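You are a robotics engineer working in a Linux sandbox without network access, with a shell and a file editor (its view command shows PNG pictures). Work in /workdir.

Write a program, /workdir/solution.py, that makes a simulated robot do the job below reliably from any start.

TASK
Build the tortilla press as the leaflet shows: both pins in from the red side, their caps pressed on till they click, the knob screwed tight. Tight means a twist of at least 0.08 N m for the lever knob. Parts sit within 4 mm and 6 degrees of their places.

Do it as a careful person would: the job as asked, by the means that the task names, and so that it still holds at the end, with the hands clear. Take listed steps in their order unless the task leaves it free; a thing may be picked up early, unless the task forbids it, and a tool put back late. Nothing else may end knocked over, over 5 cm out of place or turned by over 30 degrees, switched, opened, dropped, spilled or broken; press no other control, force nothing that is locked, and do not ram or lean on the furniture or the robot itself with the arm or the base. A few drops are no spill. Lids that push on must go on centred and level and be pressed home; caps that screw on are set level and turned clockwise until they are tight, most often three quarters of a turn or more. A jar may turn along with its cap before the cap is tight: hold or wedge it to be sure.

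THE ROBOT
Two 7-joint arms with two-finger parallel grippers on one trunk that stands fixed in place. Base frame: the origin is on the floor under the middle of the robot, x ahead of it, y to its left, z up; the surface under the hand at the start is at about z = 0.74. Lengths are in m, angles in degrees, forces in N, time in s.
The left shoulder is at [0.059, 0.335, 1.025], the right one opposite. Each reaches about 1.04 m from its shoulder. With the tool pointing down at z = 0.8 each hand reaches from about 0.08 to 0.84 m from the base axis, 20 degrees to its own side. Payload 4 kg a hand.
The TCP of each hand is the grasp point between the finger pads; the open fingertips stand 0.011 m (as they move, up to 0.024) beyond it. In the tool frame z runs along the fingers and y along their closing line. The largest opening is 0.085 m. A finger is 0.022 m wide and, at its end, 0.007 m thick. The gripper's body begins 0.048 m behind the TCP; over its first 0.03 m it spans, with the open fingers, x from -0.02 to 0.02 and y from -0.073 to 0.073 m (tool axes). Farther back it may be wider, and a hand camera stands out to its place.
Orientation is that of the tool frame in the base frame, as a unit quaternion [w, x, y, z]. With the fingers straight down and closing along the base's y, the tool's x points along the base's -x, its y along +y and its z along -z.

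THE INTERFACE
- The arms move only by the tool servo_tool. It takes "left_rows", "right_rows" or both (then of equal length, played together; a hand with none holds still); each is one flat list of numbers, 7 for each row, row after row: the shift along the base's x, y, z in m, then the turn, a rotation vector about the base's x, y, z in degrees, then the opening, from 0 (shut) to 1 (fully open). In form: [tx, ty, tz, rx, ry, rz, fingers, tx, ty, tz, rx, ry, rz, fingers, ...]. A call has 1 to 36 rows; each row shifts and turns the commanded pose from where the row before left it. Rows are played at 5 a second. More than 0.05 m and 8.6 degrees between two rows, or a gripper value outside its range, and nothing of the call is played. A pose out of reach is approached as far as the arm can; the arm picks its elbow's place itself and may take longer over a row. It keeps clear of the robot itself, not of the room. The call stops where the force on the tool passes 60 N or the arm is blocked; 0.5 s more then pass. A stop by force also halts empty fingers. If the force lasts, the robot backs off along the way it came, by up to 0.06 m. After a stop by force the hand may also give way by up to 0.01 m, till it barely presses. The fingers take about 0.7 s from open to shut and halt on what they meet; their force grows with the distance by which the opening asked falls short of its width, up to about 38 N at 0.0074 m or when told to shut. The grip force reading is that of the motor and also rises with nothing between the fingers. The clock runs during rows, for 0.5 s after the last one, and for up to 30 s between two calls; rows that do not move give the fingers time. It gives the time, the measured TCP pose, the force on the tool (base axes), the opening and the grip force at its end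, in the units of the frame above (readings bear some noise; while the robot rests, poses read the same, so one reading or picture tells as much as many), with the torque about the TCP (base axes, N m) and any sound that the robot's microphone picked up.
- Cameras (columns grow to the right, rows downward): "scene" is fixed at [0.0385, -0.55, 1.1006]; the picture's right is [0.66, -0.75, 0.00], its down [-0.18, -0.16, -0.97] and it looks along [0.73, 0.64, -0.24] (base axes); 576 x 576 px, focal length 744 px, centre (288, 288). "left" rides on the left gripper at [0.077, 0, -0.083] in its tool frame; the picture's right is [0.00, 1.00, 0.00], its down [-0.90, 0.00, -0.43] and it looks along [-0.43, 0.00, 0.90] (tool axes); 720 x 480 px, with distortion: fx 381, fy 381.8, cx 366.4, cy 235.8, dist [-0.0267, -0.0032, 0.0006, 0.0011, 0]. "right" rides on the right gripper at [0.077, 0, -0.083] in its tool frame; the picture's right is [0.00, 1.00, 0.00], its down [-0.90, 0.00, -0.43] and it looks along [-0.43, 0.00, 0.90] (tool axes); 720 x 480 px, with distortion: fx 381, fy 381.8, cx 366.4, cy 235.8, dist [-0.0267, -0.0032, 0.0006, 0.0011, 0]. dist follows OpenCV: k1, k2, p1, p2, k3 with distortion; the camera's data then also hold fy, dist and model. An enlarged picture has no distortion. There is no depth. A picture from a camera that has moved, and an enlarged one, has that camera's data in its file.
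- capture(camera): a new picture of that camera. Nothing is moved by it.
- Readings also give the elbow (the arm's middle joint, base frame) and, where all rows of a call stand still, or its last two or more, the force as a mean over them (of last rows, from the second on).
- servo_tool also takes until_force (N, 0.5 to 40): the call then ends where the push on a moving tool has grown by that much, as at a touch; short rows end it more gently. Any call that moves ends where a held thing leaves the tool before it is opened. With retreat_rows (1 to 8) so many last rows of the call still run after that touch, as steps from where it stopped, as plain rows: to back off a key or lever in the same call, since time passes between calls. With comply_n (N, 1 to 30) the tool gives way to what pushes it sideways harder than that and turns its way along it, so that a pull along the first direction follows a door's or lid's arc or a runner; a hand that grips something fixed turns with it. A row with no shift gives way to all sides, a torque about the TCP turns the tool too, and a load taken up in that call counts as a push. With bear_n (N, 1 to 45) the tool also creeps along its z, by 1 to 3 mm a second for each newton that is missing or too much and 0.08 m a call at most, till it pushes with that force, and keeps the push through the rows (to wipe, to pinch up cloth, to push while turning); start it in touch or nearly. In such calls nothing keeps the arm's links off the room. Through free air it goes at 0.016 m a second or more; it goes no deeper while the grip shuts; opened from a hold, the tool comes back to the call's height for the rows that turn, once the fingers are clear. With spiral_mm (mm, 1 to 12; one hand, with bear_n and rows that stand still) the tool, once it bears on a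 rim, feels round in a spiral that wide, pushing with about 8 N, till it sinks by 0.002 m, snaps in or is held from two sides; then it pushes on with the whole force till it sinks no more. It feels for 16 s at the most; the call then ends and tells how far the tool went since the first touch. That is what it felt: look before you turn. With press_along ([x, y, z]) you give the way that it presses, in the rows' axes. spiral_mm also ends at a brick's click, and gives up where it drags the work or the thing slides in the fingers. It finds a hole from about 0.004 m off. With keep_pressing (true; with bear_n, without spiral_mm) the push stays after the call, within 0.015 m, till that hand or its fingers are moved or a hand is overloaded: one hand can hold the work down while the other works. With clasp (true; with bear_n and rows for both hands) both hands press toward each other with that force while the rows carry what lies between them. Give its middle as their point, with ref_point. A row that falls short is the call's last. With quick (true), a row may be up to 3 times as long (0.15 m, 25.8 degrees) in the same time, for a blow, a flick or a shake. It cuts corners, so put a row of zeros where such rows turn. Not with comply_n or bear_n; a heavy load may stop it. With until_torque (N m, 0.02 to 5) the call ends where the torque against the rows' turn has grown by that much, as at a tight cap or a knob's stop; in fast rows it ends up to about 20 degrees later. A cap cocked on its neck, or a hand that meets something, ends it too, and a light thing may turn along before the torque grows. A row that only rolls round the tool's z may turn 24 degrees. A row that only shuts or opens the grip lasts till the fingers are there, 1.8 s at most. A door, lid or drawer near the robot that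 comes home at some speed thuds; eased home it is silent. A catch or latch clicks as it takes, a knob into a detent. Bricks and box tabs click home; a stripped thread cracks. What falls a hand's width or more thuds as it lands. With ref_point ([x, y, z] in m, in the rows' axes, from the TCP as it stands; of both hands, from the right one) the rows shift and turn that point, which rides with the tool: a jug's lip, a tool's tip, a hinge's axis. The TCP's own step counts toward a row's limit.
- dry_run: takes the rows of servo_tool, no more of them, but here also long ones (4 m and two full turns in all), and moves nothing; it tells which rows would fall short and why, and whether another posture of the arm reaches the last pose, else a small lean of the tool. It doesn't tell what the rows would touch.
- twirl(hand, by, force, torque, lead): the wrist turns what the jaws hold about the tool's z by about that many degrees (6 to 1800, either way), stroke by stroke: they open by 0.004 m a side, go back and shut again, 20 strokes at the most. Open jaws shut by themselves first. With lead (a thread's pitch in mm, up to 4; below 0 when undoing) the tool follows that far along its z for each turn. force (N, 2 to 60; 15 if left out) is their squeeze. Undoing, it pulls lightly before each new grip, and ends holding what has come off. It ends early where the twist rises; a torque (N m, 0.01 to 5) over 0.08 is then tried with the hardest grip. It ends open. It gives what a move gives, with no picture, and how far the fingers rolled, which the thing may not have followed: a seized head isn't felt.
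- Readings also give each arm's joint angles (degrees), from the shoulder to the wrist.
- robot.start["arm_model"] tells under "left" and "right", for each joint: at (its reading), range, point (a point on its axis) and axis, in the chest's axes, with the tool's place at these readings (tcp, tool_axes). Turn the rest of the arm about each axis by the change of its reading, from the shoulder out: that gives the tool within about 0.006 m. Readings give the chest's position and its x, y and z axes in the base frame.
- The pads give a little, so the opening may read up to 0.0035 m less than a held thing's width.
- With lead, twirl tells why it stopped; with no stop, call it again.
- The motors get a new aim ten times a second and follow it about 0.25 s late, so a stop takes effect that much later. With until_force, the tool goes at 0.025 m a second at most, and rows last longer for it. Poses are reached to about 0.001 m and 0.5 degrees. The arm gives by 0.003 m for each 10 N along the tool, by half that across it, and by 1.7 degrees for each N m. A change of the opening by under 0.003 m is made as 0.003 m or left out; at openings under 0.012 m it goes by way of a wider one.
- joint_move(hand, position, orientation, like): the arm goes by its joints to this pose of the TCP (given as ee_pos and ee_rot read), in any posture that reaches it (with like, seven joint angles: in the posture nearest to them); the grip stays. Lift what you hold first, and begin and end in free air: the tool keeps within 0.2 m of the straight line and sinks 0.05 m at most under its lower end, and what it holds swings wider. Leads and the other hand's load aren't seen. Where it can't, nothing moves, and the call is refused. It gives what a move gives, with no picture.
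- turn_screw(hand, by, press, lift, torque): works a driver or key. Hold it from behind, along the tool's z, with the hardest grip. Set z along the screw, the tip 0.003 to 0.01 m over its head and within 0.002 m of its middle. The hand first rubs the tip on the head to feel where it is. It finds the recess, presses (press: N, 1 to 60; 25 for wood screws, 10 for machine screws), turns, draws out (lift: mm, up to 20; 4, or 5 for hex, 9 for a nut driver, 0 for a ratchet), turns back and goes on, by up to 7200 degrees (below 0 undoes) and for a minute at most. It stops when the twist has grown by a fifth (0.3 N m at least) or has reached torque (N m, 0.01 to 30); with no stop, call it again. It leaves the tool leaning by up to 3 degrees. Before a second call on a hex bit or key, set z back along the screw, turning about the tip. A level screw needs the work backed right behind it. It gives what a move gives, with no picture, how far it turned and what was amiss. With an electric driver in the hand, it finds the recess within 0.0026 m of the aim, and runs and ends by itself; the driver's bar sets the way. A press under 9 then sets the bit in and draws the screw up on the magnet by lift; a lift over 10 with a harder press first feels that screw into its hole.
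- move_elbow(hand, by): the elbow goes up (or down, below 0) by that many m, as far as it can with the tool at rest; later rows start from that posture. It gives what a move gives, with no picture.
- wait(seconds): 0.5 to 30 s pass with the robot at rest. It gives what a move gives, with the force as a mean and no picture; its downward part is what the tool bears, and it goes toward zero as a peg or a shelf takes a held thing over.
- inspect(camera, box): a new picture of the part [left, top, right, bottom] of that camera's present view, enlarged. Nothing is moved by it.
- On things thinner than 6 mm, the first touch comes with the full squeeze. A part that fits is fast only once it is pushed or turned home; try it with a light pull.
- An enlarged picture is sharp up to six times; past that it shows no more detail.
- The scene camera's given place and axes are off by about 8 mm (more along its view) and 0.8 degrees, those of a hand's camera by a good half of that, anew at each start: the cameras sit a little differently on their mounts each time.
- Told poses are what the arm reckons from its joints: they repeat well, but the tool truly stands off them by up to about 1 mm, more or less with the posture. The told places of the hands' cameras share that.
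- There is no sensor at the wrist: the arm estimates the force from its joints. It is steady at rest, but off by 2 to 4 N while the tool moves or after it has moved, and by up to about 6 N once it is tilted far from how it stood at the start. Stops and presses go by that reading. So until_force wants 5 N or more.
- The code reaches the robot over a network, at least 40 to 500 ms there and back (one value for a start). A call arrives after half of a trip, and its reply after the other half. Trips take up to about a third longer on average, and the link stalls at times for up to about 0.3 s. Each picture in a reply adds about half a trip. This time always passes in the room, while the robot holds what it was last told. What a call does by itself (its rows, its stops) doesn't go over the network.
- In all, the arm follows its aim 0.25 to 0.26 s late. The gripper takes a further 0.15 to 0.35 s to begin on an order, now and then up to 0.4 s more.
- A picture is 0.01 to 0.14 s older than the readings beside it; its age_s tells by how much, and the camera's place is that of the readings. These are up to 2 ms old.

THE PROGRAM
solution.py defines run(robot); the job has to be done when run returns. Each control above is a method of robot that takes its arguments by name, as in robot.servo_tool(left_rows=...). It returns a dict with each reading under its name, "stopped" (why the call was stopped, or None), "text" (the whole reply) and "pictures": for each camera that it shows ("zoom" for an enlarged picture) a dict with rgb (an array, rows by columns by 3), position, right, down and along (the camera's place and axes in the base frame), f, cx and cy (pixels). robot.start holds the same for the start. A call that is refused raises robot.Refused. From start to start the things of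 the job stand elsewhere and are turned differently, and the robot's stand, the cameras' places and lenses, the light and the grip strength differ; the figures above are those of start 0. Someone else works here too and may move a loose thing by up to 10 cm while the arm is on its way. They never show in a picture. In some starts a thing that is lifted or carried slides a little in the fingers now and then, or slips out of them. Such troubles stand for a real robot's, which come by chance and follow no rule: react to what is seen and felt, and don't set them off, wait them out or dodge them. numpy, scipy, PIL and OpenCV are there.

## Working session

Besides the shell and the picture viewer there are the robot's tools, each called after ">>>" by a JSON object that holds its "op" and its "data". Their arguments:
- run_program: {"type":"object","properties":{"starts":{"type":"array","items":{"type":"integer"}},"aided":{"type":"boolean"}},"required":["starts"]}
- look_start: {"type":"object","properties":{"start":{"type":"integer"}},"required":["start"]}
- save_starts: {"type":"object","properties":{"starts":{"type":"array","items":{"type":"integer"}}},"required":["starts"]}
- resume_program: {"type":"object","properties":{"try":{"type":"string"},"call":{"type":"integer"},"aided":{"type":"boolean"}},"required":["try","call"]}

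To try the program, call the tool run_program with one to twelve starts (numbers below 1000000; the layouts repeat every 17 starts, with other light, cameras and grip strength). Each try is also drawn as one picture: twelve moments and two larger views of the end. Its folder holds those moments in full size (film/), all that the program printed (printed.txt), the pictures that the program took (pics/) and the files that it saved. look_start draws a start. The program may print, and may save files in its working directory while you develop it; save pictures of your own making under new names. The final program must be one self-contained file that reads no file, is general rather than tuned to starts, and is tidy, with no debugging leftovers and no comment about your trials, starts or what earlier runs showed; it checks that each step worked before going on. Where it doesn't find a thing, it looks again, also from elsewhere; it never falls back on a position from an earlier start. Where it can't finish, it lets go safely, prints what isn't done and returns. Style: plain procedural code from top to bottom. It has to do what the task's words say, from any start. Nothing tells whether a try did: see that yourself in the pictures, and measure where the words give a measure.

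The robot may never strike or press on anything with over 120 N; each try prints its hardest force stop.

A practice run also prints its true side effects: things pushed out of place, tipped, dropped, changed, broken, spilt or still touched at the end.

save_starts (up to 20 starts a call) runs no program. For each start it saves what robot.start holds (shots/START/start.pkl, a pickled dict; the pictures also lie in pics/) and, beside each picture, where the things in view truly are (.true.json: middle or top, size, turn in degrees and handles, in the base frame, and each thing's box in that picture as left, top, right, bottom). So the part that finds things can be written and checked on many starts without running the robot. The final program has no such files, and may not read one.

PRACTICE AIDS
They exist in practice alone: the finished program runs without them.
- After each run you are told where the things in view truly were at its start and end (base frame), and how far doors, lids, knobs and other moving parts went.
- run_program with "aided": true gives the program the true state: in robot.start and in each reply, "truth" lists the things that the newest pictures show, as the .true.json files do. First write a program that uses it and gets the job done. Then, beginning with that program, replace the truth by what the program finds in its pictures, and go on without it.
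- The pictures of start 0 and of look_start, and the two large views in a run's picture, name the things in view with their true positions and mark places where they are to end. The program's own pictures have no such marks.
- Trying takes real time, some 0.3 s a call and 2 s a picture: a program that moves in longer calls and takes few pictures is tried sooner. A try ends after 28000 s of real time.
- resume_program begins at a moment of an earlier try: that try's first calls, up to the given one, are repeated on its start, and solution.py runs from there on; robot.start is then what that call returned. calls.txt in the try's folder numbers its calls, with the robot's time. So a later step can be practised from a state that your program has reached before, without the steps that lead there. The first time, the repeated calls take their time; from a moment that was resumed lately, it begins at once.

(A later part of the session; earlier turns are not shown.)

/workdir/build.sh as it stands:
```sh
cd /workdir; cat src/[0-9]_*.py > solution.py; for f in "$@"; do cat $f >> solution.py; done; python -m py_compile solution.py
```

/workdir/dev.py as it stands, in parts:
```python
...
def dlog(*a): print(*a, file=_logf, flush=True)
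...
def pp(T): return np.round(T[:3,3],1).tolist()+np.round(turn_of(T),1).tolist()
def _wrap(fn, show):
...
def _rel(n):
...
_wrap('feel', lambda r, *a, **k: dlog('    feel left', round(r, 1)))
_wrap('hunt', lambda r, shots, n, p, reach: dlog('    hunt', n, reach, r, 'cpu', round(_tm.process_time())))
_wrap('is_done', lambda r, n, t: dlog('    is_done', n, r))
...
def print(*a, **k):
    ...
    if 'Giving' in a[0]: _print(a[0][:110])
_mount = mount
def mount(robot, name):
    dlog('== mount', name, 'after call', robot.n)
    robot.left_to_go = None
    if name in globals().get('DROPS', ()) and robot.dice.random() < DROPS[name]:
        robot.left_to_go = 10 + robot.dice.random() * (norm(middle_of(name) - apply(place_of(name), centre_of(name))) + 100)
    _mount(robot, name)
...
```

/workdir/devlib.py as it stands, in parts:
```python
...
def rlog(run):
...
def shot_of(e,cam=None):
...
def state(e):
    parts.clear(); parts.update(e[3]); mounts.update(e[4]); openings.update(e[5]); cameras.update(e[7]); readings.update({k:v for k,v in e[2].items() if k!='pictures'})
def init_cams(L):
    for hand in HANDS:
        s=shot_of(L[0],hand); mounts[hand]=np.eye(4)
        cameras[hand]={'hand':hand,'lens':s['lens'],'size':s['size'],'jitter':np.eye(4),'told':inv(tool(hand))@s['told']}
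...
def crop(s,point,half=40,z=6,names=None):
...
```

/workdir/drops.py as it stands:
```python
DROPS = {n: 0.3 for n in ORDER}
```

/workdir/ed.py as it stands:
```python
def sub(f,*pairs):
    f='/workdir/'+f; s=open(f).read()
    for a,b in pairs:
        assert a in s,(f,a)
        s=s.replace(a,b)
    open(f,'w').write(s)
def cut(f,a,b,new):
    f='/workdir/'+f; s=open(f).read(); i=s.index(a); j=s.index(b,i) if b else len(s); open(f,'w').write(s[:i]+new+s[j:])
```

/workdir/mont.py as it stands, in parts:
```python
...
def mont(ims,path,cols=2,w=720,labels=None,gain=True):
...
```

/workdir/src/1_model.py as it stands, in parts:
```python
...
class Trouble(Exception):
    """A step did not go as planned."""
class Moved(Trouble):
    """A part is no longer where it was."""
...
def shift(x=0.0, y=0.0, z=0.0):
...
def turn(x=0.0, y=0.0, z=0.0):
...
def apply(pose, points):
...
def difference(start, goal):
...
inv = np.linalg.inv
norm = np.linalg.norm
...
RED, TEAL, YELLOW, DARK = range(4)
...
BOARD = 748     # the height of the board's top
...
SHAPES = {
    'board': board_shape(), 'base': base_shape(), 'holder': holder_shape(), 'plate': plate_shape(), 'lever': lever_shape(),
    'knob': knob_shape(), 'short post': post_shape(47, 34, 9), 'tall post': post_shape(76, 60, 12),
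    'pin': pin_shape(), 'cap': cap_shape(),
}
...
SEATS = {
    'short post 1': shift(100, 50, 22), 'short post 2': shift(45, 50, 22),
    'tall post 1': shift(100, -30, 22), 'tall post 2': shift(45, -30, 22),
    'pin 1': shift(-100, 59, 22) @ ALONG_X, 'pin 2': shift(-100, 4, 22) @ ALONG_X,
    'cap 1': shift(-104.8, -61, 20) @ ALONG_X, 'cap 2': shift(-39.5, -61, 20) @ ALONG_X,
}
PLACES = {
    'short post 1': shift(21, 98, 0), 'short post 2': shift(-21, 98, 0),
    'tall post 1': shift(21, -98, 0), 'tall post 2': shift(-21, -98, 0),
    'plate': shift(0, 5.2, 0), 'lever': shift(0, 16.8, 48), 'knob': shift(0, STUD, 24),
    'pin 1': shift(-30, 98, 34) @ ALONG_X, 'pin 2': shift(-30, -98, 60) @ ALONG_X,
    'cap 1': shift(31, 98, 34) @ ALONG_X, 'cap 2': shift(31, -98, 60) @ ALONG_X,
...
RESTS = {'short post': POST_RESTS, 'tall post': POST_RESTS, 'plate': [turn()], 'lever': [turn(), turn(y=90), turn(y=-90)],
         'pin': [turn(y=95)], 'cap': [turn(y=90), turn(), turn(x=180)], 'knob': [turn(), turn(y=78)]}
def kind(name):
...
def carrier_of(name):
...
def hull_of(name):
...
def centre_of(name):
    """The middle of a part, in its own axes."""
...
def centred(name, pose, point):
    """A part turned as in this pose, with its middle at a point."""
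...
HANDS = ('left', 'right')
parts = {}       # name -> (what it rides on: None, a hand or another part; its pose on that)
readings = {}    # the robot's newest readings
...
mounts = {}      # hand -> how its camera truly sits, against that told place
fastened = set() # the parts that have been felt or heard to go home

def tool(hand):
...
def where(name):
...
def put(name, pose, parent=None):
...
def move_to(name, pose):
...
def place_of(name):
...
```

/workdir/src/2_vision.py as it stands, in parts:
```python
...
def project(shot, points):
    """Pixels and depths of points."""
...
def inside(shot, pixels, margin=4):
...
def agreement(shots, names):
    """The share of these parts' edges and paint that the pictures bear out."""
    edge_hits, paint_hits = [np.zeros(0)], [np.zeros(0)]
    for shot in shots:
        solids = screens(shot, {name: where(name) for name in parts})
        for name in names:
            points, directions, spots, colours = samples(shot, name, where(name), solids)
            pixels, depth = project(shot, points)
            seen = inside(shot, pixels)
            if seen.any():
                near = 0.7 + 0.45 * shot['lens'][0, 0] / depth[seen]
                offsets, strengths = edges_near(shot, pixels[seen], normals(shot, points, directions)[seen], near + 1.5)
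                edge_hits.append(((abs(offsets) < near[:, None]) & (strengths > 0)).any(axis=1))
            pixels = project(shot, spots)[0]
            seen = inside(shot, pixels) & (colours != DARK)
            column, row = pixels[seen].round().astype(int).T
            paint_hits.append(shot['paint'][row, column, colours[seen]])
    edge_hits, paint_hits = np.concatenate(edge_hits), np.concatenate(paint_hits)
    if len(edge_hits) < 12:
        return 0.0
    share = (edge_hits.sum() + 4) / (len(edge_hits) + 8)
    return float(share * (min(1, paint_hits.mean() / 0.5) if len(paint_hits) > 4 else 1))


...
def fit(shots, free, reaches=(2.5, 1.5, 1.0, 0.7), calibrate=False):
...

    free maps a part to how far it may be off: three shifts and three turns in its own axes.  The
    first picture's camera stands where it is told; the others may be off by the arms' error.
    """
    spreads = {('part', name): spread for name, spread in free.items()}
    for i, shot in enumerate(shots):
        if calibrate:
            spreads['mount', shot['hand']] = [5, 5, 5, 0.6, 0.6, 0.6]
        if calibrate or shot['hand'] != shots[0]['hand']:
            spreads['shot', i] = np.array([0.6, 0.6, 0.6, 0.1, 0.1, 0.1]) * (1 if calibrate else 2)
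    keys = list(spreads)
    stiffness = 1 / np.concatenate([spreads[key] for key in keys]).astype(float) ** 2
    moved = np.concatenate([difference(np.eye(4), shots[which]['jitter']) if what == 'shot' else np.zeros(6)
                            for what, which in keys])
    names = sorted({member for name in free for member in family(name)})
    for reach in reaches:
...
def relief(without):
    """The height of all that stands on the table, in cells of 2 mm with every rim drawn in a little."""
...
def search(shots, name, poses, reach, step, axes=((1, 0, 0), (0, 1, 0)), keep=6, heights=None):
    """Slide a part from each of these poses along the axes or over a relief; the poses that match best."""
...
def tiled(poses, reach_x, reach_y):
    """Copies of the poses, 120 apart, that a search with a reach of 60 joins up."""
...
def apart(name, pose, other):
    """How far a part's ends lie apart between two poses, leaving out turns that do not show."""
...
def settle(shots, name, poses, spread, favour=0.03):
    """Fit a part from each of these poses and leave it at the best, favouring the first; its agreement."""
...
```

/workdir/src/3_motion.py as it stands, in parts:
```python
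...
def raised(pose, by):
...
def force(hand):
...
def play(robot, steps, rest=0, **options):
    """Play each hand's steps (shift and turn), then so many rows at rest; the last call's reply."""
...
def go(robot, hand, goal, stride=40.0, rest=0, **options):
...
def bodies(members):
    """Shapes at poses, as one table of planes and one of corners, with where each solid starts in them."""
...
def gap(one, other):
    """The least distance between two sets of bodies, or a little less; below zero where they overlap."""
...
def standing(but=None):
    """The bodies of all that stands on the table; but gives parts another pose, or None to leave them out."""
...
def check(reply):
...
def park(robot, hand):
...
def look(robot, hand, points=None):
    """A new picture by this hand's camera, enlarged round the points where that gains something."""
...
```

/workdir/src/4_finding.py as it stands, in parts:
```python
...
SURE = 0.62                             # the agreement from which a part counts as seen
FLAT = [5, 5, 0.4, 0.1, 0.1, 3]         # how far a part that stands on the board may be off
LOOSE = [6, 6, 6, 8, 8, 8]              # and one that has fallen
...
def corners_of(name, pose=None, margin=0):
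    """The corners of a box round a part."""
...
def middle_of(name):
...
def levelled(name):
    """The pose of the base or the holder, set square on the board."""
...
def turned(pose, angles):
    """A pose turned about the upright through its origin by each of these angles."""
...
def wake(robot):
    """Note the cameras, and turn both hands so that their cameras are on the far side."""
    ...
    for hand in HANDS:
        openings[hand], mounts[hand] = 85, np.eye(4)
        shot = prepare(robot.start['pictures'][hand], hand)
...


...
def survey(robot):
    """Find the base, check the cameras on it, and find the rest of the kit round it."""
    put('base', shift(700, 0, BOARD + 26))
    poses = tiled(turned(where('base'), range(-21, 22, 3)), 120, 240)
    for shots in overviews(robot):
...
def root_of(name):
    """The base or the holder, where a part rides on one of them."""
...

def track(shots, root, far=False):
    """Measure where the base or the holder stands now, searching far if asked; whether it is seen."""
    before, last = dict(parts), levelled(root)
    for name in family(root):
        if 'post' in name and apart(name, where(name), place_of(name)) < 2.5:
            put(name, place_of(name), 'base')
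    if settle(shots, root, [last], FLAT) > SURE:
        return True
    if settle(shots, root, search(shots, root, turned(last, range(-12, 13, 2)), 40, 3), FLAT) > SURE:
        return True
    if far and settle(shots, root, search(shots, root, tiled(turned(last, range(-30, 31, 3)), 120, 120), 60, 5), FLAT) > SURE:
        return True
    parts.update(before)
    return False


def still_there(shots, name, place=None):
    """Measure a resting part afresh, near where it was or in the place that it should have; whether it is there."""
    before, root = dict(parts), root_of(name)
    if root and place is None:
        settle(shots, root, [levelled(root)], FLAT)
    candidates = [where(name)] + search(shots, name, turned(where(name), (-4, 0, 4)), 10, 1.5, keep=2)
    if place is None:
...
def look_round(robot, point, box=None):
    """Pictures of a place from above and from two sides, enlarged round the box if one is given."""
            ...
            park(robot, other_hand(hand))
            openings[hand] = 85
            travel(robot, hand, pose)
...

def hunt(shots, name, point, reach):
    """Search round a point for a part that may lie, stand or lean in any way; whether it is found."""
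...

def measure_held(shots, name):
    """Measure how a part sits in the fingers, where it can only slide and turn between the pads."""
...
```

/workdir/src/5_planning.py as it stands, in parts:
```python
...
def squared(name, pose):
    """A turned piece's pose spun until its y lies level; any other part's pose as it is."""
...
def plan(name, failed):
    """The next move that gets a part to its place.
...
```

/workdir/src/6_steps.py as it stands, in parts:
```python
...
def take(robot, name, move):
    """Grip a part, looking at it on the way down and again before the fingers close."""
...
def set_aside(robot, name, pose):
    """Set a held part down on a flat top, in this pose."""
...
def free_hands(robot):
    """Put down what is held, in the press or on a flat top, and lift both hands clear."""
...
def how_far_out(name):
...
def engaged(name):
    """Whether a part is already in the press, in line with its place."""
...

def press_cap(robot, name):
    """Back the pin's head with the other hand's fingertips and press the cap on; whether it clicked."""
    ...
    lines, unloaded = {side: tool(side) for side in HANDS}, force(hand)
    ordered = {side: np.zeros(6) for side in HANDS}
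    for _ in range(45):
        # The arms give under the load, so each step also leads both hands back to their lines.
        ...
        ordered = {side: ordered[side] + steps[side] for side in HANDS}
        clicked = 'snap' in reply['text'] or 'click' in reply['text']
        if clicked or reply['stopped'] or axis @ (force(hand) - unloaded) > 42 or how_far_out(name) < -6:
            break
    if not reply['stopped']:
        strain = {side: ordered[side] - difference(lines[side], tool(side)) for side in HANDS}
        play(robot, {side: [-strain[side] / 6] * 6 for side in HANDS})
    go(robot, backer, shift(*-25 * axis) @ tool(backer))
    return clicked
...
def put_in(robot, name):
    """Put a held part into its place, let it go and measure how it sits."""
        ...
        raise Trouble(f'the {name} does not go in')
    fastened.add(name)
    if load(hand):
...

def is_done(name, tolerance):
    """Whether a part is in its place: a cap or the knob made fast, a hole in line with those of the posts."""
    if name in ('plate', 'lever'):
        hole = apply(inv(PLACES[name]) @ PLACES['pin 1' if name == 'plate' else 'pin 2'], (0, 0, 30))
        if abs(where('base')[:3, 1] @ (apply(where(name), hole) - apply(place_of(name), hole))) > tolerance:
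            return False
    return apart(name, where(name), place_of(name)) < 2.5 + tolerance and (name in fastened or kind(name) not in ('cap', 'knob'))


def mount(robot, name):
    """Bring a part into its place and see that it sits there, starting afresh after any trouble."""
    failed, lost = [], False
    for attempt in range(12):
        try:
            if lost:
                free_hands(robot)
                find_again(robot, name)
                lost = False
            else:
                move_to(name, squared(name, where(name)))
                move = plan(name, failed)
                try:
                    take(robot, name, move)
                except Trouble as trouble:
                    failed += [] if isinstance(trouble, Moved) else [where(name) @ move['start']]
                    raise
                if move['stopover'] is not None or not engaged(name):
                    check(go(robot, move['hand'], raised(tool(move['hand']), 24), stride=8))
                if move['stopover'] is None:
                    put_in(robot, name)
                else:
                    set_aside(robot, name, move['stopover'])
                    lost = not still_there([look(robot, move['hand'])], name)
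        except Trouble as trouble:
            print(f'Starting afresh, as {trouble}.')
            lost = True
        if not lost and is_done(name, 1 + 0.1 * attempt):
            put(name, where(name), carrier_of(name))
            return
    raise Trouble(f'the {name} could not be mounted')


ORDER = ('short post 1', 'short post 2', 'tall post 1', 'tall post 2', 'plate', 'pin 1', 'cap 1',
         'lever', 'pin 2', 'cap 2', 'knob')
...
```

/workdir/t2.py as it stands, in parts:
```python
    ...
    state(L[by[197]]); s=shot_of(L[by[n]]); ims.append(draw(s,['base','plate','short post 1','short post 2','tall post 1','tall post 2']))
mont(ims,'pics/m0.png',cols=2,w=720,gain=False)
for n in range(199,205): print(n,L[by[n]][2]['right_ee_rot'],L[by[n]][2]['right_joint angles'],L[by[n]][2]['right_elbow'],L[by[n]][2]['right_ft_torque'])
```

```bash
cd /workdir && cp -r src src_020 && cat > e1.py <<'E'
from ed import *
sub('src/2_vision.py',
('''    """The share of these parts' edges and paint that the pictures bear out."""''','''    """The share of these parts' edges, and of the first one's paint, that the pictures bear out."""'''),
("seen = inside(shot, pixels) & (colours != DARK)","seen = inside(shot, pixels) & (colours != DARK) & (name == names[0])"),
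("if calibrate or shot['hand'] != shots[0]['hand']:","if calibrate or i > 0:"),
)
cut('src/4_finding.py','def track(','def still_there','''def track(shots, root, far=False):
    """Measure where the base or the holder stands now, searching far if asked; whether it is seen."""
    before, last = dict(parts), levelled(root)
    for name in mounted:
        if name not in ('plate', 'lever'):
            put(name, place_of(name), carrier_of(name))
    searches = [(0.88, turned(last, range(-2, 3)), 9, 1.5), (0.75, turned(last, range(-12, 13, 2)), 40, 3)]
    if far:
        searches.append((SURE, tiled(turned(last, range(-30, 31, 3)), 120, 120), 60, 5))
    score = settle(shots, root, [last], FLAT)
    for enough, poses, reach, step in searches:
        if score < enough:
            score = settle(shots, root, [levelled(root)] + search(shots, root, poses, reach, step, keep=4), FLAT, favour=0)
    if score < SURE:
        parts.update(before)
    return score >= SURE


''')
sub('src/4_finding.py',
('''    if root and place is None:
        settle(shots, root, [levelled(root)], FLAT)
''','''    if root and place is None:
        track(shots, root)
'''),
('''    put('base', shift(700, 0, BOARD + 26))
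''','''    parts.clear()
    mounts.update({hand: np.eye(4) for hand in HANDS})
    put('base', shift(700, 0, BOARD + 26))
'''),
("openings[hand], mounts[hand] = 85, np.eye(4)","openings[hand] = 85"),
)
cut('src/4_finding.py','def hunt(','def measure_held','''def vacant(name, poses, ignoring=()):
    """Those of a part's poses that nothing else takes up."""
    things = standing(but=dict.fromkeys((name, *ignoring)))
    return [pose for pose in poses if gap(bodies([(pose, SHAPES[kind(name)])]), things) > -6]


def nests(name):
    """The poses in which a part is held by others: its place, and the free seats of the holder that fit it."""
    seats = [where('holder') @ seat for other, seat in SEATS.items() if kind(other) == kind(name)]
    return [place_of(name)] + vacant(name, seats, ignoring=['holder'])


def hunt(shots, name, point, reach, lean):
    """The likeliest poses within reach of a point for a part that lies, stands or leans by about so much."""
    dice = np.random.default_rng(0)
    step = np.clip(np.degrees(12 / np.ptp(hull_of(name), axis=0).max()), 3, 15)
    poses = [centred(name, turn(*dice.normal(0, lean, 2)) @ turn(z=yaw) @ rest, point)
             for rest in RESTS[kind(name)] for yaw in np.arange(0, 360, step)]
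    poses = tiled(poses, reach - 60, reach - 60) if reach > 60 else poses
    candidates = search(shots, name, poses, min(reach, 60), 4 if reach > 20 else 2, keep=10, heights=relief(name))
    for spread in (1.5 * step, 0.7 * step):
        poses = [centred(name, turn(*dice.normal(0, spread, 3)) @ pose, apply(pose, centre_of(name)))
                 for pose in candidates for _ in range(15)]
        candidates = vacant(name, search(shots, name, candidates + poses, 9, 3, axes=np.eye(3), keep=8))
    return candidates


def confirm(robot, name):
    """Look closely from three sides at a part that is roughly found, and settle how it lies; whether it is there."""
    point = middle_of(name)
    shots = look_round(robot, point, corners_of(name, margin=25))
    poses = [where(name), centred(name, where(name) @ turn(x=180), point)]
    for lean, enough in ((None, 0.85), (0, 0.72), (20, 0.66)):
        if lean is not None:
            poses = [where(name)] + hunt(shots, name, point, 18, lean)
        if settle(shots, name, poses, LOOSE, favour=0) > enough:
            return True
    return False


def find_again(robot, name):
    """Look for a part that has fallen or been moved: where it was, round about, and all over the table."""
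    root, ruled_out = root_of(name), []
    likely = 0.5 if SHAPES[kind(name)]['profiles'] else SURE
    for point in [middle_of(name)] + [apply(where('board'), (-30, y, 0)) for y in (0, 260, -260)]:
        point = np.r_[point[:2], BOARD + 20]
        shots = look_round(robot, point)
        for carrier in ('base', 'holder'):
            track(shots, carrier, far=carrier == root)
        put(name, where(name))
        last = where(name)
        for reach, lean in [(0, 0), *product((60, 180), (0, 12, 25))]:
            poses = hunt(shots, name, point, reach, lean) if reach else [last] + nests(name)
            poses = [pose for pose in poses if all(apart(name, pose, other) > 25 for other in ruled_out)]
            if poses and settle(shots, name, poses, LOOSE) > likely:
                ruled_out.append(where(name))
                if confirm(robot, name):
                    return
            put(name, last)
    raise Trouble(f'the {name} is not found again')


''')
sub('src/1_model.py',
("fastened = set() # the parts that have been felt or heard to go home","fastened = []    # the parts that have been felt or heard to go home\nmounted = []     # and those that have then been seen in their places"),
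)
sub('src/6_steps.py',
('''    ordered = {side: np.zeros(6) for side in HANDS}
''','''    ordered, most = {side: np.zeros(6) for side in HANDS}, 0.9 * readings[hand + '_grip_force']
'''),
('''        clicked = 'snap' in reply['text'] or 'click' in reply['text']
        if clicked or reply['stopped'] or axis @ (force(hand) - unloaded) > 42 or how_far_out(name) < -6:
            break
    if not reply['stopped']:
        strain = {side: ordered[side] - difference(lines[side], tool(side)) for side in HANDS}
        play(robot, {side: [-strain[side] / 6] * 6 for side in HANDS})
''','''        clicked = snapped(reply)
        if clicked or reply['stopped'] or axis @ (force(hand) - unloaded) > most or how_far_out(name) < -8:
            break
    if not reply['stopped']:
        strain = {side: ordered[side] - difference(lines[side], tool(side)) for side in HANDS}
        clicked |= snapped(play(robot, {side: [-strain[side] / 6] * 6 for side in HANDS}))
'''),
('''def press_cap(''','''def snapped(reply):
    return 'snap' in reply['text'] or 'click' in reply['text']


def press_cap('''),
("fastened.add(name)","fastened.append(name)"),
)
cut('src/6_steps.py','def is_done(',None,'''def is_done(name, tolerance):
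    """Whether a part is in its place: a cap or the knob made fast, a hole in line with those of the posts."""
    distance = apart(name, where(name), place_of(name))
    if kind(name) in ('cap', 'knob'):
        return name in fastened and distance < 9
    if name in ('plate', 'lever'):
        hole = apply(inv(PLACES[name]) @ PLACES['pin 1' if name == 'plate' else 'pin 2'], (0, 0, 30))
        if abs(where('base')[:3, 1] @ (apply(where(name), hole) - apply(place_of(name), hole))) > tolerance:
            return False
    return distance < 2.5 + tolerance


# ---------------------------------------------------------------- the job

ORDER = ('short post 1', 'short post 2', 'tall post 1', 'tall post 2', 'plate', 'pin 1', 'cap 1',
         'lever', 'pin 2', 'cap 2', 'knob')


def persist(step, *arguments, times=2):
    """Take a step, and take it afresh after trouble."""
    for _ in range(times - 1):
        try:
            return step(*arguments)
        except Trouble as trouble:
            print(f'Trying again, as {trouble}.')
    return step(*arguments)


def advance(robot, name, failed):
    """Take a part and put it into its place, or down where it can be taken in a better way."""
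    move_to(name, squared(name, where(name)))
    move = plan(name, failed)
    failed.append(where(name) @ move['start'])
    take(robot, name, move)
    failed.pop()
    if move['stopover'] is not None or not engaged(name):
        check(go(robot, move['hand'], raised(tool(move['hand']), 24), stride=8))
    if move['stopover'] is None:
        put_in(robot, name)
    else:
        set_aside(robot, name, move['stopover'])
        if not still_there([look(robot, move['hand'])], name):
            raise Moved(f'the {name} does not rest as it was put down')


def recover(robot, name):
    persist(free_hands, robot, times=3)
    find_again(robot, name)


def mount(robot, name):
    """Bring a part into its place and see that it sits there, starting afresh after any trouble."""
    failed = []
    for attempt in range(10):
        try:
            advance(robot, name, failed)
        except Trouble as trouble:
            print(f'Starting afresh, as {trouble}.')
            persist(recover, robot, name)
        if is_done(name, 1 + 0.1 * attempt):
            put(name, where(name), carrier_of(name))
            mounted.append(name)
            return
    raise Trouble(f'the {name} could not be mounted')


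def withdraw(robot):
    free_hands(robot)
    for hand in HANDS:
        park(robot, hand)


def run(robot):
    try:
        wake(robot)
        persist(survey, robot, times=3)
        for name in ORDER:
            mount(robot, name)
    except (Trouble, robot.Refused) as trouble:
        print(f'Giving up, as {trouble}. Not done: {", ".join(ORDER[len(mounted):])}.')
    try:
        persist(withdraw, robot, times=3)
    except (Trouble, robot.Refused) as trouble:
        print(f'The hands are not clear, as {trouble}.')
''')
sub('dev.py',
("_wrap('hunt', lambda r, shots, n, p, reach: dlog('    hunt', n, reach, r, 'cpu', round(_tm.process_time())))",
 "_wrap('hunt', lambda r, shots, n, p, reach, lean: dlog('    hunt', n, reach, lean, len(r), 'cpu', round(_tm.process_time())))\n_wrap('confirm', lambda r, robot, n: dlog('    confirm', n, r, *_rel(n), 'zaxis', np.round(where(n)[:3, 2], 2)))"),
)
E
python e1.py && cat > t_h.py <<'E'
from devlib import *
def trial(run,ns,st,name,point):
    L=rlog(run); by={e[6]:e for e in L}
    shots=[]
    for n in ns:
        state(by[n]); shots.append(shot_of(by[n]))
    state(by[st]); put(name,shift(*point))
    t=time.time(); print(run,name,'nests',round(settle(shots,name,nests(name),LOOSE),2),pp(where(name)),round(time.time()-t,1))
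    for reach,lean in product((60,180),(0,12)):
        t=time.time(); c=hunt(shots,name,np.array(point,float),reach,lean)
        print(reach,lean,len(c),c and round(settle(shots,name,c,LOOSE),2),np.round(middle_of(name)),np.round(where(name)[:3,2],2),round(time.time()-t,1))
trial('020_start16',(512,516,523),524,'cap 2',(600,60,768))
trial('020_start9',(116,120,127),128,'tall post 2',(720,-209,768))
E
python t_h.py
```

```text
020_start16 cap 2 nests 0.7 [573.4, -252.8, 770.1, -0.8, 90.7, 0.8] 0.1
60 0 7 0.69 [607.  84. 757.] [-0.01 -0.76  0.65] 2.7
60 12 6 0.64 [608.  82. 753.] [-0.2  -0.07  0.98] 2.0
180 0 7 0.7 [607.  84. 757.] [-0.02 -0.76  0.65] 8.1
180 12 7 0.67 [608.  83. 754.] [-0.25 -0.12  0.96] 7.8
020_start9 tall post 2 nests 0.97 [724.1, -209.6, 771.3, -0.1, 0.5, 0.2] 0.2
60 0 8 0.48 [ 709. -158.  787.] [-0.02 -0.99  0.14] 4.4
60 12 8 0.46 [ 703. -185.  825.] [-0.11  0.23  0.97] 4.3
180 0 8 0.41 [ 585. -142.  810.] [ 0.23 -0.97 -0.03] 17.8
180 12 7 0.43 [ 607. -149.  805.] [-0.08  0.37  0.93] 18.3
```

```bash
cd /workdir && cat > t_h2.py <<'E'
from devlib import *
L=rlog('020_start16'); by={e[6]:e for e in L}; name='cap 2'
shots=[]
for n in (512,516,523):
    state(by[n]); shots.append(shot_of(by[n]))
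state(by[524]); put(name,shift(573.4,-252.8,770.1)@turn(y=90))
print([round(agreement([s],[name]),2) for s in shots],[project(s,where(name)[:3,3])[0].round() for s in shots])
mont([crop(s,(583,-252,770),names=[name]) for s in shots],'pics/m0.png',cols=3,w=480,gain=False)
E
python t_h2.py
```

```text
[0.0, 0.7, 0.0] [array([797., 211.]), array([479.,  -3.]), array([971., 759.])]
```

View /workdir/pics/m0.png

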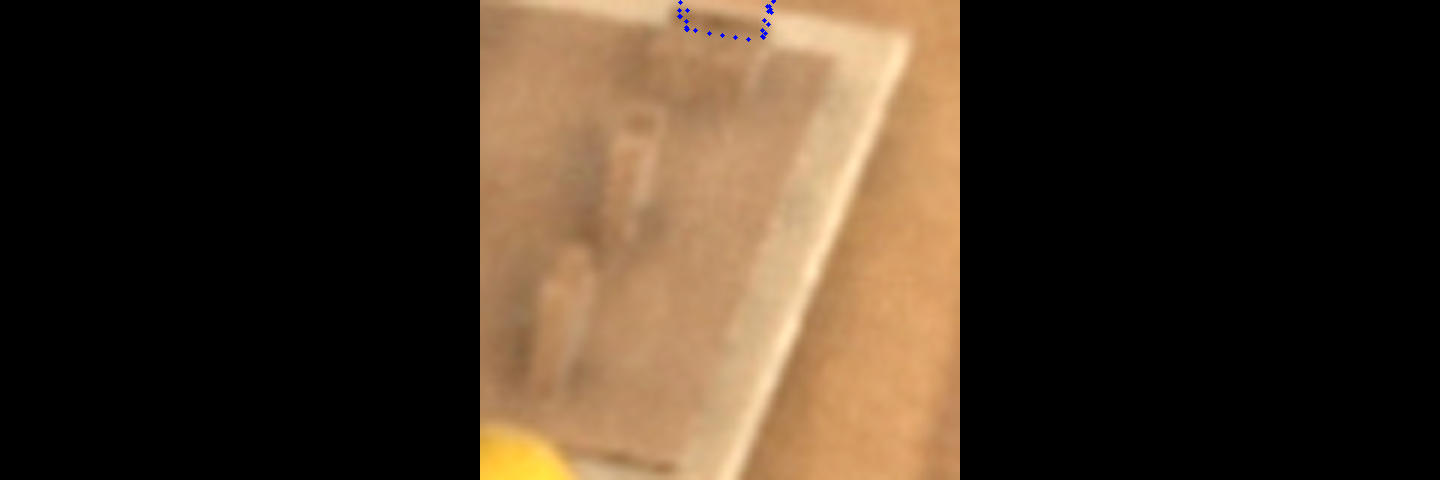

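```bash
cd /workdir && cat > e1.py <<'E'
from ed import *
sub('src/2_vision.py',
("return float(share * (min(1, paint_hits.mean() / 0.5) if len(paint_hits) > 4 else 1))","return float(share * min(1, 2 * (paint_hits.sum() + 1.5) / (len(paint_hits) + 1.5)))"),
)
sub('dev.py',
("robot.left_to_go = 10 + robot.dice.random() * (norm(middle_of(name) - apply(place_of(name), centre_of(name))) + 100)",
 "robot.left_to_go = 26 + robot.dice.random() ** 2 * (norm(middle_of(name) - apply(place_of(name), centre_of(name))) + 60)"),
("_mount = mount\n",'''_find_again = find_again
def find_again(robot, name):
    try: _find_again(robot, name)
    except Trouble as t:
        if 'not found again' in str(t) and 'DROPS' in globals(): raise RuntimeError(str(t))
        raise
_mount = mount
'''),
)
E
python e1.py && echo "DROPS = {n: 0.35 for n in ORDER}" > drops.py && sh build.sh dev.py drops.py
```

```text
(no output)
```

>>> {"op": "run_program", "data": {"starts": [0,2,5,6]}}

```text
start 0: the program ran to its end; ended at 1355 s after 659 calls; force stops 0; side effects: none; picture: runs/021_start0/film.png
truly, at the start (base frame, m): press base middle [0.712, 0.07, 0.761], turned -89.0 degrees; short press post middle [0.785, -0.129, 0.785], turned -89.0 degrees; short press post middle [0.73, -0.13, 0.785], turned -89.0 degrees; tall press post middle [0.786, -0.209, 0.8], turned -89.0 degrees; tall press post middle [0.731, -0.21, 0.8], turned -89.0 degrees; press plate middle [0.724, 0.327, 0.772], turned -89.0 degrees; press lever middle [0.59, 0.28, 0.766], turned -89.0 degrees; hinge pin middle [0.615, -0.122, 0.77], turned -89.0 degrees; hinge pin middle [0.616, -0.177, 0.77], turned -89.0 degrees; pin cap middle [0.656, -0.242, 0.768], turned -89.0 degrees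; pin cap middle [0.591, -0.242, 0.768], turned -89.0 degrees; lever knob middle [0.584, -0.047, 0.766], turned -89.0 degrees; parts holder middle [0.686, -0.18, 0.76], turned -89.0 degrees; press kit board middle [0.682, 0.07, 0.744], turned -89.0 degrees
truly, at the end (base frame, m): press base middle [0.712, 0.07, 0.761], turned -89.0 degrees; short press post middle [0.732, 0.168, 0.789], turned -90.0 degrees; short press post middle [0.69, 0.168, 0.789], turned -90.0 degrees; tall press post middle [0.735, -0.028, 0.804], turned -89.0 degrees; tall press post middle [0.693, -0.028, 0.804], turned -89.0 degrees; press plate middle [0.713, 0.091, 0.798], turned -89.0 degrees; press lever middle [0.604, 0.178, 0.759], turned -104.0 degrees; hinge pin middle [0.711, 0.168, 0.807], turned -90.0 degrees; hinge pin middle [0.616, -0.177, 0.77], turned -89.0 degrees; pin cap middle [0.655, -0.242, 0.768], turned -89.0 degrees; pin cap middle [0.751, 0.168, 0.807], turned -90.0 degrees; lever knob middle [0.584, -0.047, 0.766], turned -89.0 degrees
Giving up, as the lever could not be mounted. Not done: lever, pin 2, cap 2, knob.

start 2: the program ran to its end; ended at 1245 s after 551 calls; force stops 0; side effects: none; picture: runs/021_start2/film.png
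truly, at the start (base frame, m): press base middle [0.71, 0.07, 0.761], turned -90.0 degrees; short press post middle [0.78, -0.13, 0.785], turned -90.0 degrees; short press post middle [0.725, -0.13, 0.785], turned -90.0 degrees; tall press post middle [0.78, -0.21, 0.8], turned -90.0 degrees; tall press post middle [0.725, -0.21, 0.8], turned -90.0 degrees; press plate middle [0.725, 0.326, 0.772], turned -90.0 degrees; press lever middle [0.59, 0.282, 0.766], turned -90.0 degrees; hinge pin middle [0.61, -0.121, 0.77], turned -90.0 degrees; hinge pin middle [0.61, -0.176, 0.77], turned -90.0 degrees; pin cap middle [0.649, -0.241, 0.768], turned -90.0 degrees; pin cap middle [0.584, -0.241, 0.768], turned -90.0 degrees; lever knob middle [0.58, -0.045, 0.766], turned -90.0 degrees; press kit board middle [0.68, 0.07, 0.744], turned -90.0 degrees; parts holder middle [0.68, -0.18, 0.76], turned -90.0 degrees
truly, at the end (base frame, m): press base middle [0.71, 0.07, 0.761], turned -90.0 degrees; short press post middle [0.689, 0.168, 0.789], turned -91.0 degrees; tall press post middle [0.732, -0.029, 0.805], turned -90.0 degrees; tall press post middle [0.69, -0.029, 0.805], turned -90.0 degrees; press plate middle [0.711, 0.091, 0.798], turned -90.0 degrees; press lever middle [0.714, 0.083, 0.84], turned -91.0 degrees; hinge pin middle [0.709, 0.167, 0.807], turned -91.0 degrees; hinge pin middle [0.712, -0.031, 0.834], turned -90.0 degrees; pin cap middle [0.752, -0.031, 0.835], turned -90.0 degrees; pin cap middle [0.749, 0.167, 0.807], turned -91.0 degrees; lever knob middle [0.715, 0.198, 0.864], turned -87.0 degrees

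start 5: the program ran to its end; ended at 1005 s after 462 calls; force stops 0; side effects: none; picture: runs/021_start5/film.png
truly, at the start (base frame, m): press base middle [0.712, 0.034, 0.761], turned -90.0 degrees; short press post middle [0.782, -0.166, 0.785], turned -90.0 degrees; short press post middle [0.727, -0.166, 0.785], turned -90.0 degrees; tall press post middle [0.782, -0.246, 0.8], turned -90.0 degrees; tall press post middle [0.727, -0.246, 0.8], turned -90.0 degrees; press plate middle [0.727, 0.291, 0.772], turned -90.0 degrees; press lever middle [0.592, 0.246, 0.766], turned -90.0 degrees; hinge pin middle [0.613, -0.157, 0.77], turned -90.0 degrees; hinge pin middle [0.613, -0.212, 0.77], turned -90.0 degrees; pin cap middle [0.651, -0.277, 0.768], turned -90.0 degrees; pin cap middle [0.586, -0.277, 0.768], turned -90.0 degrees; lever knob middle [0.582, -0.081, 0.766], turned -90.0 degrees; parts holder middle [0.682, -0.216, 0.76], turned -90.0 degrees; press kit board middle [0.682, 0.034, 0.744], turned -90.0 degrees
truly, at the end (base frame, m): press base middle [0.712, 0.034, 0.761], turned -90.0 degrees; short press post middle [0.733, 0.132, 0.789], turned -90.0 degrees; short press post middle [0.691, 0.133, 0.789], turned -90.0 degrees; tall press post middle [0.733, -0.063, 0.804], turned -90.0 degrees; tall press post middle [0.655, -0.128, 0.76], turned -101.0 degrees; press plate middle [0.727, 0.291, 0.772], turned -90.0 degrees; press lever middle [0.592, 0.246, 0.766], turned -90.0 degrees; hinge pin middle [0.612, -0.156, 0.77], turned -90.0 degrees; hinge pin middle [0.613, -0.211, 0.77], turned -90.0 degrees; pin cap middle [0.651, -0.276, 0.768], turned -90.0 degrees; pin cap middle [0.586, -0.277,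 0.768], turned -90.0 degrees; lever knob middle [0.582, -0.081, 0.766], turned -90.0 degrees
Giving up, as the tall post 2 could not be mounted. Not done: tall post 2, plate, pin 1, cap 1, lever, pin 2,

start 6: the program ran to its end; ended at 653 s after 334 calls; force stops 0; side effects: none; picture: runs/021_start6/film.png
truly, at the start (base frame, m): press base middle [0.71, 0.07, 0.761], turned -90.0 degrees; short press post middle [0.78, -0.13, 0.785], turned -90.0 degrees; short press post middle [0.725, -0.13, 0.785], turned -90.0 degrees; tall press post middle [0.78, -0.21, 0.8], turned -90.0 degrees; tall press post middle [0.725, -0.21, 0.8], turned -90.0 degrees; press plate middle [0.725, 0.326, 0.772], turned -90.0 degrees; press lever middle [0.59, 0.282, 0.766], turned -90.0 degrees; hinge pin middle [0.61, -0.121, 0.77], turned -90.0 degrees; hinge pin middle [0.61, -0.176, 0.77], turned -90.0 degrees; pin cap middle [0.649, -0.241, 0.768], turned -90.0 degrees; pin cap middle [0.584, -0.241, 0.768], turned -90.0 degrees; lever knob middle [0.58, -0.045, 0.766], turned -90.0 degrees; parts holder middle [0.68, -0.18, 0.76], turned -90.0 degrees; press kit board middle [0.68, 0.07, 0.744], turned -90.0 degrees
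truly, at the end (base frame, m): press base middle [0.71, 0.07, 0.761], turned -90.0 degrees; short press post middle [0.731, 0.168, 0.789], turned -89.0 degrees; short press post middle [0.689, 0.168, 0.789], turned -90.0 degrees; tall press post middle [0.731, -0.028, 0.804], turned -89.0 degrees; tall press post middle [0.689, -0.028, 0.804], turned -89.0 degrees; press plate middle [0.711, 0.091, 0.798], turned -90.0 degrees; press lever middle [0.59, 0.281, 0.766], turned -90.0 degrees; hinge pin middle [0.709, 0.167, 0.807], turned -90.0 degrees; hinge pin middle [0.61, -0.176, 0.77], turned -90.0 degrees; pin cap middle [0.649, -0.242, 0.768], turned -90.0 degrees; lever knob middle [0.58, -0.045, 0.766], turned -90.0 degrees; press kit board middle [0.68, 0.07, 0.744], turned -90.0 degrees; parts holder middle [0.68, -0.181, 0.76], turned -90.0 degrees; press leaflet middle [0.955, 0.001, 0.873], turned -96.0 degrees
                    ^^^^^^^^^^^^^^^^^^^^^^^^^^
RuntimeError: the cap 1 is not found again
```

```bash
cd /workdir && cat > ev.sh <<'E'
for d in runs/$1*; do echo "--- $d"; grep -n "^!!\|INJECT\|Traceback\|== end\|confirm\|plan .*to \[" $d/dev.txt | cut -c1-${2:-170} | head -${3:-40}; done
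E
sh ev.sh 021
```

```text
--- runs/021_start0
114:  INJECTED DROP
116:!! Starting afresh, as the short post 2 slipped out of the right hand.
156:    confirm short post 2 True at [728.4, -128.9, 770.7, 0.2, 0.5, 0.9] zaxis [ 0.01 -0.    1.  ]
215:  INJECTED DROP
501:  INJECTED DROP
503:!! Starting afresh, as the lever slipped out of the left hand.
550:    confirm lever True at [587.1, 183.6, 759.0, 11.0, 90.6, -10.8] zaxis [ 0.97 -0.24 -0.02]
552:!! Starting afresh, as no grip is found for the lever.
593:    confirm lever True at [586.9, 183.7, 759.1, 11.0, 90.6, -10.7] zaxis [ 0.97 -0.24 -0.02]
595:!! Starting afresh, as no grip is found for the lever.
636:    confirm lever True at [587.0, 183.3, 759.1, 11.0, 90.5, -10.8] zaxis [ 0.97 -0.24 -0.02]
638:!! Starting afresh, as no grip is found for the lever.
680:    confirm lever True at [586.8, 183.7, 759.0, 11.0, 90.7, -10.7] zaxis [ 0.97 -0.24 -0.02]
682:!! Starting afresh, as no grip is found for the lever.
723:    confirm lever True at [586.8, 183.5, 759.1, 11.0, 90.5, -10.8] zaxis [ 0.97 -0.24 -0.02]
725:!! Starting afresh, as no grip is found for the lever.
767:    confirm lever True at [586.8, 183.6, 759.0, 11.0, 90.6, -10.8] zaxis [ 0.97 -0.24 -0.02]
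769:!! Starting afresh, as no grip is found for the lever.
810:    confirm lever True at [586.9, 183.8, 759.0, 11.0, 90.6, -10.8] zaxis [ 0.97 -0.24 -0.02]
812:!! Starting afresh, as no grip is found for the lever.
853:    confirm lever True at [587.1, 183.3, 759.0, 11.0, 90.5, -10.8] zaxis [ 0.97 -0.24 -0.02]
855:!! Starting afresh, as no grip is found for the lever.
896:    confirm lever True at [587.1, 183.5, 759.1, 11.0, 90.5, -10.8] zaxis [ 0.97 -0.24 -0.02]
898:!! Starting afresh, as no grip is found for the lever.
939:    confirm lever True at [586.9, 183.6, 759.2, 11.0, 90.5, -10.8] zaxis [ 0.97 -0.24 -0.02]
941:!! Giving up, as the lever could not be mounted. Not done: lever, pin 2, cap 2, knob.
948:== end 654 cpu 145
--- runs/021_start2
111:  INJECTED DROP
113:!! Starting afresh, as the short post 2 slipped out of the right hand.
152:    confirm short post 2 True at [724.7, -130.5, 770.9, -0.0, 0.5, -0.0] zaxis [0.01 0.   1.  ]
636:  INJECTED DROP
638:!! Starting afresh, as the knob slipped out of the left hand.
682:    confirm knob True at [575.9, -40.9, 747.1, 8.3, -10.9, 173.7] zaxis [ 0.09 -0.13  0.99]
740:!! Starting afresh, as the left hand cannot reach its place.
789:    confirm knob True at [686.2, 309.6, 747.3, -0.7, -1.2, -3.2] zaxis [-0.02  0.01  1.  ]
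855:== end 547 cpu 77
--- runs/021_start5
192:  INJECTED DROP
194:!! Starting afresh, as the tall post 2 slipped out of the right hand.
236:    confirm tall post 2 True at [683.8, -134.4, 762.5, -125.4, 20.0, 124.0] zaxis [-0.98  0.19 -0.02]
238:!! Starting afresh, as no grip is found for the tall post 2.
279:    confirm tall post 2 True at [683.8, -134.1, 762.8, -125.4, 20.0, 123.9] zaxis [-0.98  0.19 -0.02]
281:!! Starting afresh, as no grip is found for the tall post 2.
321:    confirm tall post 2 True at [683.8, -133.9, 762.8, -125.4, 20.0, 124.0] zaxis [-0.98  0.19 -0.02]
323:!! Starting afresh, as no grip is found for the tall post 2.
363:    confirm tall post 2 True at [683.9, -133.9, 762.6, -125.4, 20.0, 123.9] zaxis [-0.98  0.19 -0.02]
365:!! Starting afresh, as no grip is found for the tall post 2.
407:    confirm tall post 2 True at [683.8, -134.1, 762.7, -125.4, 20.1, 123.9] zaxis [-0.98  0.19 -0.02]
409:!! Starting afresh, as no grip is found for the tall post 2.
450:    confirm tall post 2 True at [683.8, -133.9, 762.7, -125.4, 20.0, 123.9] zaxis [-0.98  0.19 -0.02]
452:!! Starting afresh, as no grip is found for the tall post 2.
493:    confirm tall post 2 True at [683.9, -134.1, 762.7, -125.4, 20.1, 124.0] zaxis [-0.98  0.19 -0.02]
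495:!! Starting afresh, as no grip is found for the tall post 2.
535:    confirm tall post 2 True at [684.0, -133.9, 762.6, -125.4, 20.0, 123.9] zaxis [-0.98  0.19 -0.02]
537:!! Starting afresh, as no grip is found for the tall post 2.
577:    confirm tall post 2 True at [683.8, -134.2, 762.7, -125.4, 20.0, 124.0] zaxis [-0.98  0.19 -0.02]
579:!! Starting afresh, as no grip is found for the tall post 2.
619:    confirm tall post 2 True at [683.8, -134.0, 762.6, -125.4, 19.9, 123.9] zaxis [-0.98  0.19 -0.02]
621:!! Giving up, as the tall post 2 could not be mounted. Not done: tall post 2, plate, pin 1, cap 1, lever, pin 2, cap 2, knob.
628:== end 456 cpu 61
--- runs/021_start6
153:  INJECTED DROP
155:!! Starting afresh, as the tall post 1 slipped out of the right hand.
195:    confirm tall post 1 True at [779.9, -210.6, 771.0, -0.0, 0.2, 0.1] zaxis [0. 0. 1.]
425:  INJECTED DROP
427:!! Starting afresh, as the cap 1 slipped out of the right hand.
480:    confirm cap 1 False at [664.2, 125.1, 804.9, 30.6, 85.7, -80.8] zaxis [ 0.34 -0.93  0.15]
573:Traceback (most recent call last):
600:Traceback (most recent call last):
610:Traceback (most recent call last):
633:== end 332 cpu 170
```

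```bash
cd /workdir && for d in runs/020_* runs/021_*; do echo "--- $d"; python - $d <<'E'
import sys,re,numpy as np
out=[];cur=None
for l in open(sys.argv[1]+'/dev.txt'):
    m=re.match(r'\s+plan (.*?) (left|right) ',l)
    if m: cur=m.group(1)
    m=re.match(r'\s+joint (.*?) inhand (\[.*?\])',l)
    if m and cur:
        v=np.array(eval(m.group(2))); out.append(f"{cur[0]+cur[1]+cur[-1]}:{np.linalg.norm(v[:3]):.1f}/{np.linalg.norm(v[3:]):.0f}"); cur=None
print(' '.join(out))
E
done; sed -n 420,482p runs/021_start6/dev.txt | cut -c1-200 | grep -v "capture\|inspect"
```

```text
--- runs/020_start1
sh1:0.7/0 sh2:0.6/1 ta1:0.8/1 ta2:0.6/1 ple:1.7/1 pi1:0.5/1 ca1:1.1/0 ler:0.5/0 pi2:1.1/1 ca2:0.8/1 knb:1.4/1
--- runs/020_start16
sh1:0.5/1 sh2:2.9/1 ta1:0.8/1 ta2:0.7/1 ple:2.3/0 pi1:0.2/1 ca1:1.9/0 ler:1.3/0 pi2:0.4/1 ca2:1.2/0
--- runs/020_start3
sh1:1.6/1 sh2:0.6/0 ta1:0.8/1 ta2:0.5/1 ple:1.0/1 pi1:0.3/1 ca1:0.6/0 ler:1.2/1 pi2:1.0/0 ca2:1.1/13 knb:2.4/0
--- runs/020_start4
sh1:1.2/0 sh2:0.7/1 ta1:0.7/1 ta2:0.5/1 ple:3.4/1 pi1:1.2/1 ca1:0.6/1 ler:1.1/1 pi2:0.7/1 ca2:0.8/1 knb:1.7/1
--- runs/020_start7
sh1:0.5/1 sh2:4.0/1 ta1:1.1/1 ta2:0.6/1 ple:3.5/1 pi1:1.6/1 ca1:0.9/0 ler:0.2/1 pi2:1.0/1 ca2:1.1/1 knb:1.6/2
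--- runs/020_start9
sh1:1.0/1 sh2:4.8/1 ta1:0.7/1
--- runs/021_start0
sh1:1.5/1 sh2:0.9/1 ta1:18.7/2 ta2:0.3/0 ple:0.7/1 pi1:0.7/0 ca1:1.4/1
--- runs/021_start2
sh1:1.1/1 sh2:1.6/0 ta1:0.9/1 ta2:0.6/0 ple:0.6/1 pi1:1.2/1 ca1:0.4/1 ler:0.7/0 pi2:0.7/0 ca2:0.2/1 knb:6.0/9 knb:1.8/1
--- runs/021_start5
sh1:1.0/1 sh2:1.6/1 ta1:0.1/1
--- runs/021_start6
sh1:0.5/1 sh2:1.1/1 ta1:1.4/1 ta2:0.2/1 ple:1.1/1 pi1:0.7/1
    settle holder 0.9 at [681.0, -180.8, 747.9, 0.0, -0.0, 0.1]
    settle cap 1 0.9 at [575.3, -241.8, 767.8, -0.3, 89.9, 0.3]
  [251] 392s r [586.0, -242.0, 788.5] F[-1.2, 1.8, 0.2] w20.1
  [252] 394s r [586.1, -242.0, 812.6] F[-1.4, 1.3, 0.1] w20.1
  INJECTED DROP
  [253] 402s r [780.1, 158.7, 896.4] F[-0.2, 1.0, -0.6] w0.0
!! Starting afresh, as the cap 1 slipped out of the right hand.
  [254] 403s l [587.6, 294.5, 885.1] F[0.4, 3.1, 1.4] w84.7
  [255] 404s r [779.0, 158.0, 925.9] F[-1.3, 1.0, -1.0] w0.0
  [256] 406s r [777.7, 157.4, 938.0] F[-0.9, -0.1, -1.0] w0.0 right hand out of reach, approached as far as the arm can: row 1 (row 1: joint 4 at its end (1 is at the shoulder); short by 0.025 m and 0
  [257] 412s r [419.7, -500.3, 1000.1] F[-2.2, 1.1, 1.3] w0.0 q[-46, 1, -6, 123, -33, 36, 63]
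  [258] 413s r [420.0, -500.1, 1000.0] F[-2.3, 1.1, 1.3] w0.0
  [259] 414s l [587.9, 294.5, 956.0] F[1.2, 2.2, 2.5] w84.7
  [260] 420s l [693.3, 165.9, 955.3] F[-0.2, 0.1, 2.8] w84.7 q[23, 33, 7, 86, 9, 33, -24]
  [261] 421s l [693.2, 165.6, 955.4] F[-1.2, 1.4, 0.7] w84.7
  [263] 422s l [693.2, 165.8, 955.4] F[-1.1, 1.5, 0.7] w84.7
  [264] 428s l [719.8, 323.8, 955.6] F[2.4, 2.3, 2.1] w84.7 q[-48, 72, -69, 63, 3, 59, 84]
  [265] 429s l [719.9, 323.7, 887.1] F[3.0, 2.6, 2.0] w84.7
  [267] 430s l [720.0, 323.6, 886.6] F[3.7, 3.1, 0.9] w84.7
  [268] 438s l [599.1, 165.7, 887.1] F[-1.7, 1.6, 3.1] w84.7 q[58, 49, 35, 135, -20, -52, -25]
  [269] 438s l [599.4, 165.8, 869.9] F[1.3, 1.7, 3.1] w84.7
    settle base 0.9 at [711.1, 69.4, 774.2, 0.0, -0.0, -0.0]
    settle holder 0.71 at [680.4, -181.1, 747.9, -0.0, 0.0, 0.2]
    settle holder 0.72 at [680.4, -181.1, 747.9, -0.0, 0.0, 0.2]
    settle holder 0.71 at [680.4, -181.1, 747.9, -0.0, 0.0, 0.2]
    settle cap 1 0.01 at [769.1, 165.7, 878.5, 1.2, 94.7, -0.9]
    hunt cap 1 60 0 7 cpu 46
    settle cap 1 0.44 at [756.8, 128.6, 799.6, 66.4, 52.7, -104.5]
    hunt cap 1 60 12 7 cpu 49
    settle cap 1 0.46 at [758.6, 116.5, 807.7, -124.2, 15.4, 104.6]
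    hunt cap 1 60 25 8 cpu 51
    settle cap 1 0.43 at [751.7, 111.2, 807.6, -26.4, 144.0, 67.5]
    hunt cap 1 180 0 3 cpu 59
    settle cap 1 0.45 at [673.8, 107.0, 804.5, -96.2, 38.0, 49.6]
    hunt cap 1 180 12 5 cpu 66
    settle cap 1 0.52 at [661.4, 115.5, 803.2, -1.7, 80.1, 11.8]
  [271] 465s l [599.9, 165.8, 992.4] F[1.1, 0.6, 2.6] w84.7
  [272] 469s l [585.1, 115.8, 992.3] F[-1.2, 1.9, 2.1] w84.7 q[33, 21, 5, 98, 21, 35, -44]
  [273] 470s l [584.8, 115.1, 992.0] F[0.1, 0.4, 1.5] w84.7
  [275] 471s l [584.7, 115.1, 992.1] F[0.0, 0.4, 1.5] w84.7
  [276] 478s l [611.5, 273.4, 992.1] F[2.2, 1.2, 1.3] w84.7 q[-59, 65, -76, 91, 4, 45, 77]
  [277] 479s l [611.7, 273.5, 924.3] F[1.6, 3.4, 3.2] w84.7
  [279] 480s l [611.7, 273.7, 1000.2] F[1.4, 5.1, 0.4] w84.7
  [280] 484s l [419.4, 500.6, 1000.0] F[-1.9, -1.6, 1.9] w84.7 q[-55, 1, -16, 123, -32, 36, 63]
  [281] 485s l [420.4, 499.1, 1000.0] F[0.3, -0.7, 1.7] w84.7
  [282] 486s r [420.3, -499.9, 1000.1] F[-1.6, 2.7, 1.1] w85.1
  [283] 490s r [557.0, -20.3, 1000.0] F[-0.7, 0.1, 0.6] w85.1 q[-15, 33, -42, 126, 28, -31, 7]
  [284] 492s r [556.0, -19.6, 905.5] F[-0.8, 0.8, 0.3] w85.1
    settle cap 1 0.33 at [678.1, 117.0, 807.6, 134.0, 16.8, -116.3]
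    hunt cap 1 18 0 2 cpu 69
    settle cap 1 0.34 at [668.7, 116.1, 810.3, 105.4, 76.7, -79.4]
    hunt cap 1 18 20 3 cpu 71
    settle cap 1 0.39 at [664.2, 125.1, 804.9, 30.6, 85.7, -80.8]
    confirm cap 1 False at [664.2, 125.1, 804.9, 30.6, 85.7, -80.8] zaxis [ 0.34 -0.93  0.15]
    hunt cap 1 180 25 6 cpu 79
  [286] 505s r [556.0, -19.7, 1000.2] F[0.2, 1.5, -1.5] w85.1
```

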